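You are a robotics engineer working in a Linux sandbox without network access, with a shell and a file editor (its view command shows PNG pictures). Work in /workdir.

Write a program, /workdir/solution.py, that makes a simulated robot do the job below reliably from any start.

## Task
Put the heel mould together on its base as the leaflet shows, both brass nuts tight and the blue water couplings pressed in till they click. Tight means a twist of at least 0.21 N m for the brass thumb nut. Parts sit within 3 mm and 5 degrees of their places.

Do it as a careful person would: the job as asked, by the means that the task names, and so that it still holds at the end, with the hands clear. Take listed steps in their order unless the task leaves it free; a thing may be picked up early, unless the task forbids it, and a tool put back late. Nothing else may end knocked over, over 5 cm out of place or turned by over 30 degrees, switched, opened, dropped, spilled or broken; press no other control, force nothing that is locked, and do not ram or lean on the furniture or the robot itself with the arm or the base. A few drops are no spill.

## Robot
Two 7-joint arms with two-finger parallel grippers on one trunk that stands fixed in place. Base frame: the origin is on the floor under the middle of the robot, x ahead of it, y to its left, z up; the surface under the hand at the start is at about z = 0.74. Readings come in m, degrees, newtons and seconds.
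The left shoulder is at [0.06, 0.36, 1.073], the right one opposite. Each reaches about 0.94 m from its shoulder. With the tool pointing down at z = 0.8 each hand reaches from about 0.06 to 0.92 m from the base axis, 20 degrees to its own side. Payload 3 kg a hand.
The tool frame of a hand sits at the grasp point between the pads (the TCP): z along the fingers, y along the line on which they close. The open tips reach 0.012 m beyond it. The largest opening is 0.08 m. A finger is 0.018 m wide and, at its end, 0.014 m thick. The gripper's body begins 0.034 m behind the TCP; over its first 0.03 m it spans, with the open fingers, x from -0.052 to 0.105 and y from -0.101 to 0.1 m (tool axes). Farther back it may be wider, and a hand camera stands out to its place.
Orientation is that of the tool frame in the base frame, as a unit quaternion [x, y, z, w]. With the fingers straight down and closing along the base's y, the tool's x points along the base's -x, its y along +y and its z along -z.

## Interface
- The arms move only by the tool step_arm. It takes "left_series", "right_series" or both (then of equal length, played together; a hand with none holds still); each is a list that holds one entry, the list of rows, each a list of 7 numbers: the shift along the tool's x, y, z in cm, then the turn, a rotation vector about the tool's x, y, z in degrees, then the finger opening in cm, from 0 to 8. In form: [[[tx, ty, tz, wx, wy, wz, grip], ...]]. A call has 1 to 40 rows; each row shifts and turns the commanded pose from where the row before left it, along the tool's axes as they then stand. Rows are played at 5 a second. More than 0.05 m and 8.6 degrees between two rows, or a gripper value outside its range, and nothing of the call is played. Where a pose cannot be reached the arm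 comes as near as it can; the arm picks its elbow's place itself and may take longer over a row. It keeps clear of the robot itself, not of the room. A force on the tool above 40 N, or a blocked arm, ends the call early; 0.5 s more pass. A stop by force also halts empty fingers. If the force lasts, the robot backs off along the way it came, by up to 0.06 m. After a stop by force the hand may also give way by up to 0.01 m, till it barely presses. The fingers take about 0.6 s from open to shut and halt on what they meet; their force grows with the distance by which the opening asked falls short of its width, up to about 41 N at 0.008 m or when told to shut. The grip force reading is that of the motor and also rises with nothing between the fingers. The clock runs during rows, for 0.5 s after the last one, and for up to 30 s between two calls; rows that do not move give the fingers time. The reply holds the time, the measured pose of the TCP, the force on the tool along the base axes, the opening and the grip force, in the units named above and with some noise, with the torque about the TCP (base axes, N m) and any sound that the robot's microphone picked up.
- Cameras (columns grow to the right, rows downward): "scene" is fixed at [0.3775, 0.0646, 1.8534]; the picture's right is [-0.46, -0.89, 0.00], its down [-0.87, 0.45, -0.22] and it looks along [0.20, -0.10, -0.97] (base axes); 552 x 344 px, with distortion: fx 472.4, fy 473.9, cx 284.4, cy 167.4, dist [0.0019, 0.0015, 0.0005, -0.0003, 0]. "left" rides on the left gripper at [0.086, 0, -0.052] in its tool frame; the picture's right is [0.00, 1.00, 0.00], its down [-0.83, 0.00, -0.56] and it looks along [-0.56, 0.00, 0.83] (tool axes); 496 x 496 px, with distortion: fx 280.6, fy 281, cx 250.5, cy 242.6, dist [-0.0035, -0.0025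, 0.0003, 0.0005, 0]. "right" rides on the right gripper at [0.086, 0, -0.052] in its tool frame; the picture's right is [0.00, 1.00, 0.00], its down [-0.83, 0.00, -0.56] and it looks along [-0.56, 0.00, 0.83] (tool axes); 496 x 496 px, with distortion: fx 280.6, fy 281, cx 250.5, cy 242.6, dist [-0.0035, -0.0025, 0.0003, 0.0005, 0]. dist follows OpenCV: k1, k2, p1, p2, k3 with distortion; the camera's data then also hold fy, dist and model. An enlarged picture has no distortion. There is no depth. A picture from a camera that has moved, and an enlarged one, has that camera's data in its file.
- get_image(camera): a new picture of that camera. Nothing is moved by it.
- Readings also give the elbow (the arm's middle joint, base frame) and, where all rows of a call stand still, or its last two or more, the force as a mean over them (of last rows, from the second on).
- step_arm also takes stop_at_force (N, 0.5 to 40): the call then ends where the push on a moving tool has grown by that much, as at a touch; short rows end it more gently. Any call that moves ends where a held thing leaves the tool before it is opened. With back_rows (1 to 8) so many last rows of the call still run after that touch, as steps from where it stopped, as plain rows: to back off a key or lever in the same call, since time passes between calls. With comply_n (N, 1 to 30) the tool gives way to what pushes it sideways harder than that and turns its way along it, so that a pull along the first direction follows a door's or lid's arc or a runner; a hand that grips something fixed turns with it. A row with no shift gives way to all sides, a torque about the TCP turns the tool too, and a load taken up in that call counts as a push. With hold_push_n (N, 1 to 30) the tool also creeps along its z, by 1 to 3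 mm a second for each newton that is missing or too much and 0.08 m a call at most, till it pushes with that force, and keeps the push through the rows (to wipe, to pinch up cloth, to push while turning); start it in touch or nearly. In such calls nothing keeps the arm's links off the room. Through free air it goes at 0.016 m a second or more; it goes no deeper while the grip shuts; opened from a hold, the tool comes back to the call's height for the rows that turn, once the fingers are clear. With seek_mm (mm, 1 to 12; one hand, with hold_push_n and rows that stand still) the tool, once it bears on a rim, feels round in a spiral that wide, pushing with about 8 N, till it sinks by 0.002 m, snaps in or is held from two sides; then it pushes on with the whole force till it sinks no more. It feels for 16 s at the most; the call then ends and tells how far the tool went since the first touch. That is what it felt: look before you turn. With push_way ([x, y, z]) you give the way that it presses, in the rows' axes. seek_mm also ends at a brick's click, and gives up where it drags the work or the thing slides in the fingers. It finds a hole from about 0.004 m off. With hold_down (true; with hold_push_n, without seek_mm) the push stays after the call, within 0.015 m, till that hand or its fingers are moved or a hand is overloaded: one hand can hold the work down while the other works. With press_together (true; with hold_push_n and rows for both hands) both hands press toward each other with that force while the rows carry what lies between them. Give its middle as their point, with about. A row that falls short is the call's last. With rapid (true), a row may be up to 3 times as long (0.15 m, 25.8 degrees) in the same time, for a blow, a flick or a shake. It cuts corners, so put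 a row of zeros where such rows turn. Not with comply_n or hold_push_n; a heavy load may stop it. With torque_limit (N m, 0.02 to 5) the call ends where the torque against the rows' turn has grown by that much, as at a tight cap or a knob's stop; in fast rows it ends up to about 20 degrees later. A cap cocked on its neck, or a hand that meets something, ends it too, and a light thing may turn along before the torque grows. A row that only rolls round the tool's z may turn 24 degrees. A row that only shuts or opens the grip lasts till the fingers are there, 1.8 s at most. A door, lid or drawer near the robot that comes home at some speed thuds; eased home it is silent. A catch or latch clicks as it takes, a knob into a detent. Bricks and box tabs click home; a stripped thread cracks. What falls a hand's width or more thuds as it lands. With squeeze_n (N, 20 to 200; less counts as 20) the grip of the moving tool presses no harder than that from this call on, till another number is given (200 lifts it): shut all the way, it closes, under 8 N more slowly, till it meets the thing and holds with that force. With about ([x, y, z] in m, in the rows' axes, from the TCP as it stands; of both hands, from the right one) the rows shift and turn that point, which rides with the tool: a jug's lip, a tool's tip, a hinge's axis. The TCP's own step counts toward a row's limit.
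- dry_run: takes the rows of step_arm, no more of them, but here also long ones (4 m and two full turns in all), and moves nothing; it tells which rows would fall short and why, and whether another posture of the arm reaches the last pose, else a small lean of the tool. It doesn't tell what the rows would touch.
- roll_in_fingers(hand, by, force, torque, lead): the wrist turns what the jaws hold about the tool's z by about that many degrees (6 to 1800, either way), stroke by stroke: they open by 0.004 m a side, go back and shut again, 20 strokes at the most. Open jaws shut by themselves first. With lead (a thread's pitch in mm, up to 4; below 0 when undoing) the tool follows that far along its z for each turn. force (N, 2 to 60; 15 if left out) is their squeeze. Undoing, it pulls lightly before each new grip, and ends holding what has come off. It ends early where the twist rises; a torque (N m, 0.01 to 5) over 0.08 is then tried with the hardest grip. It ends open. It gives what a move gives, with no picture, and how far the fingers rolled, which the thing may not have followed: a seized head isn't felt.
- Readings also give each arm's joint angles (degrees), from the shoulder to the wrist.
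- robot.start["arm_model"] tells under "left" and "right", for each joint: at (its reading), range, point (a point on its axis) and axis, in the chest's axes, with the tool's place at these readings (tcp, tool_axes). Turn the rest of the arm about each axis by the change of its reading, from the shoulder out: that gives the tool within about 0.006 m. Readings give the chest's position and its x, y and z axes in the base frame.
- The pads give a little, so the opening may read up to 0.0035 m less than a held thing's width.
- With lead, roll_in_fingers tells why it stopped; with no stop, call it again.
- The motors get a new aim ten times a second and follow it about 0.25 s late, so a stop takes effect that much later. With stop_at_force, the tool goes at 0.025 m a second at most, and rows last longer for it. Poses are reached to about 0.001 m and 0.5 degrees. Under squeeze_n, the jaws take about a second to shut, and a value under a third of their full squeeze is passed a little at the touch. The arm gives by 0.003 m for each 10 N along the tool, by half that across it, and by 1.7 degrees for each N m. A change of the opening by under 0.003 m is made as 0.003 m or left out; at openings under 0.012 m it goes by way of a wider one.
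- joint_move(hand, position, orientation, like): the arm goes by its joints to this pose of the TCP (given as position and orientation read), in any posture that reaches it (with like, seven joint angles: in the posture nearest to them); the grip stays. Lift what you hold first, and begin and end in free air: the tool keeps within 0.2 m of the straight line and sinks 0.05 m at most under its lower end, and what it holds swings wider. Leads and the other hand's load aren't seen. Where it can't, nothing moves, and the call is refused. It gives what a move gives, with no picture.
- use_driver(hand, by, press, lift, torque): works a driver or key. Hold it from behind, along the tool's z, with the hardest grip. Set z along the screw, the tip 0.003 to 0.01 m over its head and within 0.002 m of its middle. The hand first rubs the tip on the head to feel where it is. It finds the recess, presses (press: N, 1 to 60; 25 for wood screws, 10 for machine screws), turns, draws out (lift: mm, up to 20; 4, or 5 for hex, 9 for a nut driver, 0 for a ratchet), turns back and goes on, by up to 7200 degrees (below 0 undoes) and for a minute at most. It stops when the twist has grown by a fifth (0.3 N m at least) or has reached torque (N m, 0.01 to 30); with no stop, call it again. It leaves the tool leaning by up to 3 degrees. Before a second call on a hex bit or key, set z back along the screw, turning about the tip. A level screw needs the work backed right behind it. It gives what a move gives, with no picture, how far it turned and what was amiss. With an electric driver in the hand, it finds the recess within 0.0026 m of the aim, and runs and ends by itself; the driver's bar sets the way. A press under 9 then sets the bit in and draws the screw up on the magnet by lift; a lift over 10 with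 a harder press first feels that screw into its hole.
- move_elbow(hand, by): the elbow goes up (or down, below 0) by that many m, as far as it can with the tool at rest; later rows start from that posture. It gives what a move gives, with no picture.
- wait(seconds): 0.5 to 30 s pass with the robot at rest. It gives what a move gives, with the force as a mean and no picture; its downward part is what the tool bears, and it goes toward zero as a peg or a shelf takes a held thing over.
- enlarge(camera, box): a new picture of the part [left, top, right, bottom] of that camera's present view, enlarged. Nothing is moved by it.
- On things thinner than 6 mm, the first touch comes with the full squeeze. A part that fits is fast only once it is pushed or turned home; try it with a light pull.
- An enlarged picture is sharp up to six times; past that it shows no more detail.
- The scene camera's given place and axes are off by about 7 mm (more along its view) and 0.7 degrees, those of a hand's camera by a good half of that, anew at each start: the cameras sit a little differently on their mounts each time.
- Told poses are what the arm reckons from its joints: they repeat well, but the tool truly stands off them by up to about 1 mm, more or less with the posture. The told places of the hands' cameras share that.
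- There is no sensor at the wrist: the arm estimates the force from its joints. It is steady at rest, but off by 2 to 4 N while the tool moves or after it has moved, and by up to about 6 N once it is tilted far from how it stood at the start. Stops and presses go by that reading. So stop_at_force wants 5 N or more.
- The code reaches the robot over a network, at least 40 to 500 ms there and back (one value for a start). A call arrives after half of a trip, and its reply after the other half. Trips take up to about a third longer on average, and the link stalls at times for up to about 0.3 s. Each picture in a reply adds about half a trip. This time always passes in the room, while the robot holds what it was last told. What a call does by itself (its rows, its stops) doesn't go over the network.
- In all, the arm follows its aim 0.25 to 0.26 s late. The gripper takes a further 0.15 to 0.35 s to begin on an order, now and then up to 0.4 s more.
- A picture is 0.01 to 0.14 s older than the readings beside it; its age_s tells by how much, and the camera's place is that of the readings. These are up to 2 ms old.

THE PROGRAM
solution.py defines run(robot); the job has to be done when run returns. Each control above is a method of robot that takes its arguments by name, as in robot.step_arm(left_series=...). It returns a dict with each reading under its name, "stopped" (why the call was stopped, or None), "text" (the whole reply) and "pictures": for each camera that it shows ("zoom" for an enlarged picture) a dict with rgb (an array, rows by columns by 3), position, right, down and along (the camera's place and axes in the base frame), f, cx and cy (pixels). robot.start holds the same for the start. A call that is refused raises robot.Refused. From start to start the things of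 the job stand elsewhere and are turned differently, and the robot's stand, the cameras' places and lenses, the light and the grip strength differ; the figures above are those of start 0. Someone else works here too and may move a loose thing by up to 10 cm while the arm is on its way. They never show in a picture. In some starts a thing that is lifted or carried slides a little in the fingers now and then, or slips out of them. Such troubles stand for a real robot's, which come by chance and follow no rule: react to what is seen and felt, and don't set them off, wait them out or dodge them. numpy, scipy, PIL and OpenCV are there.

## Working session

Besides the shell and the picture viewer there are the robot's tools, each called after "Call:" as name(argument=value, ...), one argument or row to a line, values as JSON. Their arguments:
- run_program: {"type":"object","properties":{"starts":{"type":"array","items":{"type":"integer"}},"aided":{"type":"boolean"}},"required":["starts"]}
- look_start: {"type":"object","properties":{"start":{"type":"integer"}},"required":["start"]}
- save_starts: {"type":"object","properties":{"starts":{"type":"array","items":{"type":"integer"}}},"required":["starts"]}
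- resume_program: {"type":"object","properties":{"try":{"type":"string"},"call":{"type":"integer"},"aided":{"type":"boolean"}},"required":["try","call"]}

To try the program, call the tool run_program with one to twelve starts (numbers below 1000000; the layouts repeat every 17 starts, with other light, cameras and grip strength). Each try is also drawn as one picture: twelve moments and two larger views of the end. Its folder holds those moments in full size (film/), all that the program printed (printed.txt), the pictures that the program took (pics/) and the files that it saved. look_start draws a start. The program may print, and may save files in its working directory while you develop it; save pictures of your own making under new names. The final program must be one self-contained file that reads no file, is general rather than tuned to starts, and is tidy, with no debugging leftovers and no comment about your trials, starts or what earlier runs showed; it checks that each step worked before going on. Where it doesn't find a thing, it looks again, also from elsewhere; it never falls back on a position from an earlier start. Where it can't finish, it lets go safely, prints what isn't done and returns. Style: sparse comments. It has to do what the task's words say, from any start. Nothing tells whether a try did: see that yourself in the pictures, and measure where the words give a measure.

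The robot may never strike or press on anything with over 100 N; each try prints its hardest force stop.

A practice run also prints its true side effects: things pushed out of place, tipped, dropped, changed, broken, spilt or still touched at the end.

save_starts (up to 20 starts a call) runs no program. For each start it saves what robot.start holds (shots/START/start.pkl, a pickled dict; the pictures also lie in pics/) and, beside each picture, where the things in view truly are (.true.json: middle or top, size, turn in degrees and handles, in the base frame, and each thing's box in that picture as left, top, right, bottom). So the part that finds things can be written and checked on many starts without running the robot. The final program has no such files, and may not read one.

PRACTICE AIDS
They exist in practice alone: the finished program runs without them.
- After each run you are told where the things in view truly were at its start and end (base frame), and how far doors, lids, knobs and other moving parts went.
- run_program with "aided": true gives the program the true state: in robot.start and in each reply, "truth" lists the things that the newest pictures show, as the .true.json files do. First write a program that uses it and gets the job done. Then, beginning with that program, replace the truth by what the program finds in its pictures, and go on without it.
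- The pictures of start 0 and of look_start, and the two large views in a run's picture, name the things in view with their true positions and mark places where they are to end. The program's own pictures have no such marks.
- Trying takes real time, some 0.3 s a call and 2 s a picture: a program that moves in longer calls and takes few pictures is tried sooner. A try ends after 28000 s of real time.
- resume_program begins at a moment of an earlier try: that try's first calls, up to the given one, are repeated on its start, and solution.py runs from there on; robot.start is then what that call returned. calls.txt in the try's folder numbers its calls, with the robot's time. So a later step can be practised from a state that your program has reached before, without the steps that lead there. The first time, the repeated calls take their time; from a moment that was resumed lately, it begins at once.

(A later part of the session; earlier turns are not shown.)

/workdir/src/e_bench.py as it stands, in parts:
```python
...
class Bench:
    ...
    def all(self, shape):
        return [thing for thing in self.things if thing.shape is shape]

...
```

Call:
run_program(
  starts=[68,37,38,39,40,65,67],
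)

```text
start 68: the program ran to its end; ended at 104 s after 88 calls; force stops 0; side effects: none; picture: runs/025_start68/film.png
truly, at the start (base frame, m): mould cover plate middle [0.778, 0.012, 0.748], turned -87.0 degrees; core pin middle [0.53, 0.297, 0.758], turned -72.0 degrees; cavity block middle [0.441, 0.255, 0.766], turned -45.0 degrees; cavity block middle [0.607, 0.206, 0.766], turned 114.0 degrees; brass locking block middle [0.701, 0.085, 0.761], turned 149.0 degrees; seat core middle [0.526, -0.12, 0.748], turned -84.0 degrees; guide pillar middle [0.762, 0.305, 0.792], turned -80.0 degrees; copper sprue bush middle [0.545, 0.106, 0.756], turned 67.0 degrees; core pin middle [0.717, -0.061, 0.758], turned -55.0 degrees; cavity block middle [0.55, -0.224, 0.766], turned -36.0 degrees; cavity block middle [0.499, -0.319, 0.766], turned -139.0 degrees; brass locking block middle [0.701, -0.193, 0.761], turned 58.0 degrees; seat core middle [0.465, -0.203, 0.748], turned 34.0 degrees; guide pillar middle [0.765, -0.275, 0.792], turned -90.0 degrees; copper sprue bush middle [0.803, -0.337, 0.756], turned 126.0 degrees; brass thumb nut middle [0.418, 0.126, 0.749], turned -39.0 degrees
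truly, at the end (base frame, m): mould cover plate middle [0.778, 0.012, 0.748], turned -87.0 degrees; core pin middle [0.53, 0.297, 0.758], turned -72.0 degrees; cavity block middle [0.441, 0.255, 0.766], turned -45.0 degrees; cavity block middle [0.607, 0.206, 0.766], turned 114.0 degrees; brass locking block middle [0.701, 0.085, 0.761], turned 149.0 degrees; seat core middle [0.526, -0.12, 0.748], turned -84.0 degrees; guide pillar middle [0.762, 0.305, 0.792], turned -80.0 degrees; copper sprue bush middle [0.545, 0.106, 0.756], turned 67.0 degrees; core pin middle [0.717, -0.061, 0.758], turned -55.0 degrees; cavity block middle [0.55, -0.224, 0.766], turned -36.0 degrees; cavity block middle [0.499, -0.319, 0.766], turned -139.0 degrees; brass locking block middle [0.701, -0.193, 0.761], turned 58.0 degrees; seat core middle [0.465, -0.203, 0.748], turned 34.0 degrees; guide pillar middle [0.765, -0.275, 0.792], turned -90.0 degrees; copper sprue bush middle [0.803, -0.337, 0.756], turned 126.0 degrees; brass thumb nut middle [0.418, 0.126, 0.749], turned -39.0 degrees
missing []

start 37: the program ran to its end; ended at 107 s after 88 calls; force stops 0; side effects: none; picture: runs/025_start37/film.png
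truly, at the start (base frame, m): mould cover plate middle [0.815, 0.008, 0.748], turned -93.0 degrees; core pin middle [0.561, -0.031, 0.758], turned -137.0 degrees; cavity block middle [0.425, 0.291, 0.766], turned -131.0 degrees; cavity block middle [0.573, 0.119, 0.766], turned -79.0 degrees; brass locking block middle [0.47, 0.126, 0.761], turned 15.0 degrees; seat core middle [0.579, 0.037, 0.748], turned 137.0 degrees; guide pillar middle [0.876, 0.311, 0.792], turned -69.0 degrees; copper sprue bush middle [0.789, 0.21, 0.756], turned 166.0 degrees; core pin middle [0.608, -0.06, 0.758], turned 156.0 degrees; cavity block middle [0.478, -0.019, 0.766], turned -145.0 degrees; cavity block middle [0.58, -0.196, 0.766], turned 133.0 degrees; brass locking block middle [0.748, -0.066, 0.761], turned 14.0 degrees; seat core middle [0.547, -0.096, 0.748], turned 167.0 degrees; guide pillar middle [0.835, -0.255, 0.792], turned -87.0 degrees; copper sprue bush middle [0.84, -0.349, 0.756], turned 107.0 degrees; brass thumb nut middle [0.462, -0.189, 0.749], turned 135.0 degrees
truly, at the end (base frame, m): mould cover plate middle [0.815, 0.008, 0.748], turned -93.0 degrees; core pin middle [0.561, -0.031, 0.758], turned -137.0 degrees; cavity block middle [0.425, 0.291, 0.766], turned -131.0 degrees; cavity block middle [0.573, 0.119, 0.766], turned -79.0 degrees; brass locking block middle [0.47, 0.126, 0.761], turned 15.0 degrees; seat core middle [0.579, 0.037, 0.748], turned 137.0 degrees; guide pillar middle [0.876, 0.311, 0.792], turned -69.0 degrees; copper sprue bush middle [0.789, 0.21, 0.756], turned 166.0 degrees; core pin middle [0.608, -0.06, 0.758], turned 156.0 degrees; cavity block middle [0.478, -0.019, 0.766], turned -145.0 degrees; cavity block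 middle [0.58, -0.196, 0.766], turned 133.0 degrees; brass locking block middle [0.748, -0.066, 0.761], turned 14.0 degrees; seat core middle [0.547, -0.096, 0.748], turned 167.0 degrees; guide pillar middle [0.835, -0.255, 0.792], turned -87.0 degrees; copper sprue bush middle [0.84, -0.349, 0.756], turned 107.0 degrees; brass thumb nut middle [0.462, -0.189, 0.749], turned 135.0 degrees
missing []

start 38: the program ran to its end; ended at 128 s after 88 calls; force stops 0; side effects: none; picture: runs/025_start38/film.png
truly, at the start (base frame, m): mould cover plate middle [0.826, 0.102, 0.748], turned -93.0 degrees; core pin middle [0.699, -0.142, 0.758], turned -66.0 degrees; cavity block middle [0.618, 0.277, 0.766], turned 40.0 degrees; cavity block middle [0.548, 0.067, 0.766], turned -98.0 degrees; brass locking block middle [0.606, 0.116, 0.761], turned -2.0 degrees; seat core middle [0.524, 0.25, 0.748], turned -88.0 degrees; guide pillar middle [0.815, 0.335, 0.792], turned -90.0 degrees; copper sprue bush middle [0.71, 0.375, 0.756], turned 59.0 degrees; core pin middle [0.479, 0.18, 0.758], turned -57.0 degrees; cavity block middle [0.632, -0.173, 0.766], turned 6.0 degrees; cavity block middle [0.564, -0.197, 0.766], turned 10.0 degrees; brass locking block middle [0.577, -0.28, 0.761], turned -117.0 degrees; seat core middle [0.474, -0.102, 0.748], turned 55.0 degrees; guide pillar middle [0.831, -0.218, 0.792], turned -61.0 degrees; copper sprue bush middle [0.738, -0.006, 0.756], turned -17.0 degrees; brass thumb nut middle [0.752, 0.237, 0.749], turned -7.0 degrees
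truly, at the end (base frame, m): mould cover plate middle [0.826, 0.102, 0.748], turned -93.0 degrees; core pin middle [0.699, -0.142, 0.758], turned -66.0 degrees; cavity block middle [0.618, 0.277, 0.766], turned 40.0 degrees; cavity block middle [0.548, 0.067, 0.766], turned -98.0 degrees; brass locking block middle [0.606, 0.116, 0.761], turned -2.0 degrees; seat core middle [0.524, 0.25, 0.748], turned -88.0 degrees; guide pillar middle [0.815, 0.335, 0.792], turned -90.0 degrees; copper sprue bush middle [0.71, 0.375, 0.756], turned 59.0 degrees; core pin middle [0.479, 0.18, 0.758], turned -57.0 degrees; cavity block middle [0.632, -0.173, 0.766], turned 6.0 degrees; cavity block middle [0.564, -0.197, 0.766], turned 10.0 degrees; brass locking block middle [0.577, -0.28, 0.761], turned -117.0 degrees; seat core middle [0.474, -0.102, 0.748], turned 55.0 degrees; guide pillar middle [0.831, -0.218, 0.792], turned -61.0 degrees; copper sprue bush middle [0.738, -0.006, 0.756], turned -17.0 degrees; brass thumb nut middle [0.752, 0.237, 0.749], turned -7.0 degrees
missing []

start 39: the program ran to its end; ended at 113 s after 88 calls; force stops 0; side effects: none; picture: runs/025_start39/film.png
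truly, at the start (base frame, m): mould cover plate middle [0.772, -0.116, 0.748], turned -87.0 degrees; core pin middle [0.547, -0.097, 0.758], turned 161.0 degrees; cavity block middle [0.487, -0.03, 0.766], turned -82.0 degrees; cavity block middle [0.419, -0.117, 0.766], turned 109.0 degrees; brass locking block middle [0.556, 0.058, 0.761], turned -78.0 degrees; seat core middle [0.454, 0.049, 0.748], turned -152.0 degrees; guide pillar middle [0.695, 0.169, 0.792], turned -90.0 degrees; copper sprue bush middle [0.856, 0.133, 0.756], turned -9.0 degrees; core pin middle [0.678, 0.097, 0.758], turned -26.0 degrees; cavity block middle [0.425, -0.335, 0.766], turned -27.0 degrees; cavity block middle [0.506, -0.339, 0.766], turned -45.0 degrees; brass locking block middle [0.701, -0.292, 0.761], turned 157.0 degrees; seat core middle [0.504, -0.206, 0.748], turned -34.0 degrees; guide pillar middle [0.705, -0.468, 0.792], turned -110.0 degrees; copper sprue bush middle [0.564, -0.338, 0.756], turned 90.0 degrees; brass thumb nut middle [0.79, 0.109, 0.749], turned -74.0 degrees
truly, at the end (base frame, m): mould cover plate middle [0.772, -0.116, 0.748], turned -87.0 degrees; core pin middle [0.547, -0.097, 0.758], turned 161.0 degrees; cavity block middle [0.487, -0.03, 0.766], turned -82.0 degrees; cavity block middle [0.419, -0.117, 0.766], turned 109.0 degrees; brass locking block middle [0.556, 0.058, 0.761], turned -78.0 degrees; seat core middle [0.454, 0.049, 0.748], turned -152.0 degrees; guide pillar middle [0.695, 0.169, 0.792], turned -90.0 degrees; copper sprue bush middle [0.856, 0.133, 0.756], turned -9.0 degrees; core pin middle [0.678, 0.097, 0.758], turned -26.0 degrees; cavity block middle [0.425, -0.335, 0.766], turned -27.0 degrees; cavity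 block middle [0.506, -0.339, 0.766], turned -45.0 degrees; brass locking block middle [0.701, -0.292, 0.761], turned 157.0 degrees; seat core middle [0.504, -0.206, 0.748], turned -34.0 degrees; guide pillar middle [0.705, -0.468, 0.792], turned -110.0 degrees; copper sprue bush middle [0.564, -0.338, 0.756], turned 90.0 degrees; brass thumb nut middle [0.79, 0.109, 0.749], turned -74.0 degrees
missing []

start 40: the program ran to its end; ended at 103 s after 88 calls; force stops 0; side effects: none; picture: runs/025_start40/film.png
truly, at the start (base frame, m): mould cover plate middle [0.8, -0.053, 0.748], turned -91.0 degrees; core pin middle [0.575, 0.018, 0.758], turned -110.0 degrees; cavity block middle [0.524, -0.078, 0.766], turned -81.0 degrees; cavity block middle [0.606, 0.179, 0.766], turned -57.0 degrees; brass locking block middle [0.483, 0.133, 0.761], turned 115.0 degrees; seat core middle [0.486, 0.258, 0.748], turned -97.0 degrees; guide pillar middle [0.875, 0.269, 0.792], turned -89.0 degrees; copper sprue bush middle [0.801, 0.239, 0.762], turned -103.0 degrees; core pin middle [0.512, -0.032, 0.758], turned 4.0 degrees; cavity block middle [0.61, -0.278, 0.766], turned -100.0 degrees; cavity block middle [0.724, -0.179, 0.766], turned 105.0 degrees; brass locking block middle [0.74, -0.003, 0.761], turned 175.0 degrees; seat core middle [0.614, -0.192, 0.748], turned 121.0 degrees; guide pillar middle [0.815, -0.291, 0.792], turned -101.0 degrees; copper sprue bush middle [0.6, -0.065, 0.756], turned 31.0 degrees; brass thumb nut middle [0.46, 0.059, 0.749], turned -43.0 degrees
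truly, at the end (base frame, m): mould cover plate middle [0.8, -0.053, 0.748], turned -91.0 degrees; core pin middle [0.575, 0.018, 0.758], turned -110.0 degrees; cavity block middle [0.524, -0.078, 0.766], turned -81.0 degrees; cavity block middle [0.606, 0.179, 0.766], turned -57.0 degrees; brass locking block middle [0.483, 0.133, 0.761], turned 115.0 degrees; seat core middle [0.486, 0.258, 0.748], turned -97.0 degrees; guide pillar middle [0.875, 0.269, 0.792], turned -89.0 degrees; copper sprue bush middle [0.801, 0.239, 0.762], turned -103.0 degrees; core pin middle [0.512, -0.032, 0.758], turned 4.0 degrees; cavity block middle [0.61, -0.278, 0.766], turned -100.0 degrees; cavity block middle [0.724, -0.179, 0.766], turned 105.0 degrees; brass locking block middle [0.74, -0.003, 0.761], turned 175.0 degrees; seat core middle [0.614, -0.192, 0.748], turned 121.0 degrees; copper sprue bush middle [0.6, -0.065, 0.756], turned 31.0 degrees; brass thumb nut middle [0.46, 0.059, 0.749], turned -43.0 degrees; water coupling middle [0.474, 0.193, 0.748], turned 107.0 degrees
missing []

start 65: the program ran to its end; ended at 106 s after 88 calls; force stops 0; side effects: none; picture: runs/025_start65/film.png
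truly, at the start (base frame, m): mould cover plate middle [0.768, 0.107, 0.748], turned -92.0 degrees; core pin middle [0.55, 0.186, 0.758], turned 61.0 degrees; cavity block middle [0.338, 0.277, 0.766], turned -14.0 degrees; cavity block middle [0.676, 0.238, 0.766], turned 92.0 degrees; brass locking block middle [0.837, 0.359, 0.761], turned -12.0 degrees; seat core middle [0.591, 0.282, 0.748], turned -110.0 degrees; guide pillar middle [0.768, 0.367, 0.792], turned -90.0 degrees; copper sprue bush middle [0.539, 0.144, 0.756], turned -86.0 degrees; core pin middle [0.478, 0.001, 0.758], turned -161.0 degrees; cavity block middle [0.523, -0.103, 0.766], turned 83.0 degrees; cavity block middle [0.829, -0.28, 0.766], turned 119.0 degrees; brass locking block middle [0.554, 0.002, 0.761], turned -40.0 degrees; seat core middle [0.608, -0.153, 0.748], turned 81.0 degrees; guide pillar middle [0.732, -0.255, 0.792], turned -99.0 degrees; copper sprue bush middle [0.797, -0.148, 0.756], turned -163.0 degrees; brass thumb nut middle [0.527, 0.264, 0.749], turned -15.0 degrees
truly, at the end (base frame, m): mould cover plate middle [0.768, 0.107, 0.748], turned -92.0 degrees; core pin middle [0.55, 0.186, 0.758], turned 61.0 degrees; cavity block middle [0.338, 0.277, 0.766], turned -14.0 degrees; cavity block middle [0.676, 0.238, 0.766], turned 92.0 degrees; brass locking block middle [0.837, 0.359, 0.761], turned -12.0 degrees; seat core middle [0.591, 0.282, 0.748], turned -110.0 degrees; guide pillar middle [0.768, 0.367, 0.792], turned -90.0 degrees; copper sprue bush middle [0.539, 0.144, 0.756], turned -86.0 degrees; core pin middle [0.478, 0.001, 0.758], turned -161.0 degrees; cavity block middle [0.523, -0.103, 0.766], turned 83.0 degrees; cavity block middle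 [0.829, -0.28, 0.766], turned 119.0 degrees; brass locking block middle [0.554, 0.002, 0.761], turned -40.0 degrees; seat core middle [0.608, -0.153, 0.748], turned 81.0 degrees; guide pillar middle [0.732, -0.255, 0.792], turned -99.0 degrees; copper sprue bush middle [0.797, -0.148, 0.756], turned -163.0 degrees; brass thumb nut middle [0.527, 0.264, 0.749], turned -15.0 degrees
missing []

start 67: the program ran to its end; ended at 101 s after 88 calls; force stops 0; side effects: none; picture: runs/025_start67/film.png
truly, at the start (base frame, m): mould cover plate middle [0.819, 0.064, 0.748], turned -89.0 degrees; core pin middle [0.578, -0.008, 0.758], turned -102.0 degrees; cavity block middle [0.464, 0.355, 0.766], turned -110.0 degrees; cavity block middle [0.498, 0.197, 0.766], turned 75.0 degrees; brass locking block middle [0.525, 0.274, 0.761], turned 72.0 degrees; seat core middle [0.478, 0.033, 0.748], turned -170.0 degrees; guide pillar middle [0.863, 0.346, 0.792], turned -82.0 degrees; copper sprue bush middle [0.603, 0.326, 0.756], turned 154.0 degrees; core pin middle [0.536, -0.089, 0.758], turned 119.0 degrees; cavity block middle [0.559, -0.148, 0.766], turned 88.0 degrees; cavity block middle [0.843, -0.305, 0.766], turned -102.0 degrees; brass locking block middle [0.651, -0.288, 0.761], turned -118.0 degrees; seat core middle [0.431, -0.054, 0.748], turned -2.0 degrees; guide pillar middle [0.841, -0.215, 0.792], turned -85.0 degrees; copper sprue bush middle [0.505, -0.236, 0.756], turned 38.0 degrees; brass thumb nut middle [0.581, 0.158, 0.749], turned -114.0 degrees
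truly, at the end (base frame, m): mould cover plate middle [0.819, 0.064, 0.748], turned -89.0 degrees; core pin middle [0.578, -0.008, 0.758], turned -102.0 degrees; cavity block middle [0.464, 0.355, 0.766], turned -110.0 degrees; cavity block middle [0.498, 0.197, 0.766], turned 75.0 degrees; brass locking block middle [0.525, 0.274, 0.761], turned 72.0 degrees; seat core middle [0.478, 0.033, 0.748], turned -170.0 degrees; guide pillar middle [0.863, 0.346, 0.792], turned -82.0 degrees; copper sprue bush middle [0.603, 0.326, 0.756], turned 154.0 degrees; core pin middle [0.536, -0.089, 0.758], turned 119.0 degrees; cavity block middle [0.559, -0.148, 0.766], turned 88.0 degrees; cavity block middle [0.843, -0.305, 0.766], turned -102.0 degrees; brass locking block middle [0.651, -0.288, 0.761], turned -118.0 degrees; seat core middle [0.431, -0.054, 0.748], turned -2.0 degrees; guide pillar middle [0.841, -0.215, 0.792], turned -85.0 degrees; copper sprue bush middle [0.505, -0.236, 0.756], turned 38.0 degrees; brass thumb nut middle [0.581, 0.158, 0.749], turned -114.0 degrees
missing []
```

```bash
cd /workdir; cat > S17 <<'E'
025_start68 024_start69 024_start70 025_start37 025_start38 025_start39 025_start40 024_start58 024_start59 024_start60 024_start61 024_start62 024_start63 024_start64 025_start65 024_start66 025_start67
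E
cat > all.sh <<'E'
#!/bin/bash
# all.sh script [args]: run on all 17 stored surveys -> v/o_TRY.txt
s=$1; shift; export OMP_NUM_THREADS=1 OPENBLAS_NUM_THREADS=1
tr ' ' '\n' < S17 | xargs -P2 -I{} sh -c "python3 $s {} $* > v/o_{}.txt 2>&1"
for t in $(cat S17); do cat v/o_$t.txt; done
E
./all.sh t4.py | cut -c1-260
```

```text
0 025_start68 40 34s 274MB missing [] unmatched [] weak [] hunches []
1 024_start69 40 36s 274MB missing [] unmatched [] weak [] hunches []
2 024_start70 36 32s 262MB missing [] unmatched [] weak [] hunches []
3 025_start37 40 39s 310MB missing [] unmatched [] weak [] hunches []
4 025_start38 40 36s 276MB missing [] unmatched [] weak [] hunches []
5 025_start39 40 35s 273MB missing [] unmatched [] weak [] hunches []
6 025_start40 40 34s 271MB missing [] unmatched [('copper sprue bush', (0.801, 0.24, 0.762))] weak [('thumb nut', [0.46, 0.058, 0.749], np.float64(3.2)), ('sprue bush', [0.803, 0.236, 0.757], np.float64(2.2))] hunches []
7 024_start58 40 38s 275MB missing [] unmatched [] weak [] hunches []
8 024_start59 40 40s 315MB missing [] unmatched [] weak [] hunches []
9 024_start60 40 36s 276MB missing [] unmatched [] weak [] hunches []
10 024_start61 40 34s 275MB missing [] unmatched [] weak [] hunches []
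11 024_start62 40 36s 273MB missing [] unmatched [] weak [] hunches []
12 024_start63 40 36s 271MB missing [] unmatched [] weak [] hunches []
13 024_start64 40 35s 274MB missing [] unmatched [] weak [] hunches []
14 025_start65 40 34s 280MB missing [] unmatched [] weak [] hunches []
15 024_start66 40 39s 307MB missing [] unmatched [] weak [] hunches []
16 025_start67 40 34s 271MB missing [] unmatched [] weak [] hunches []
```

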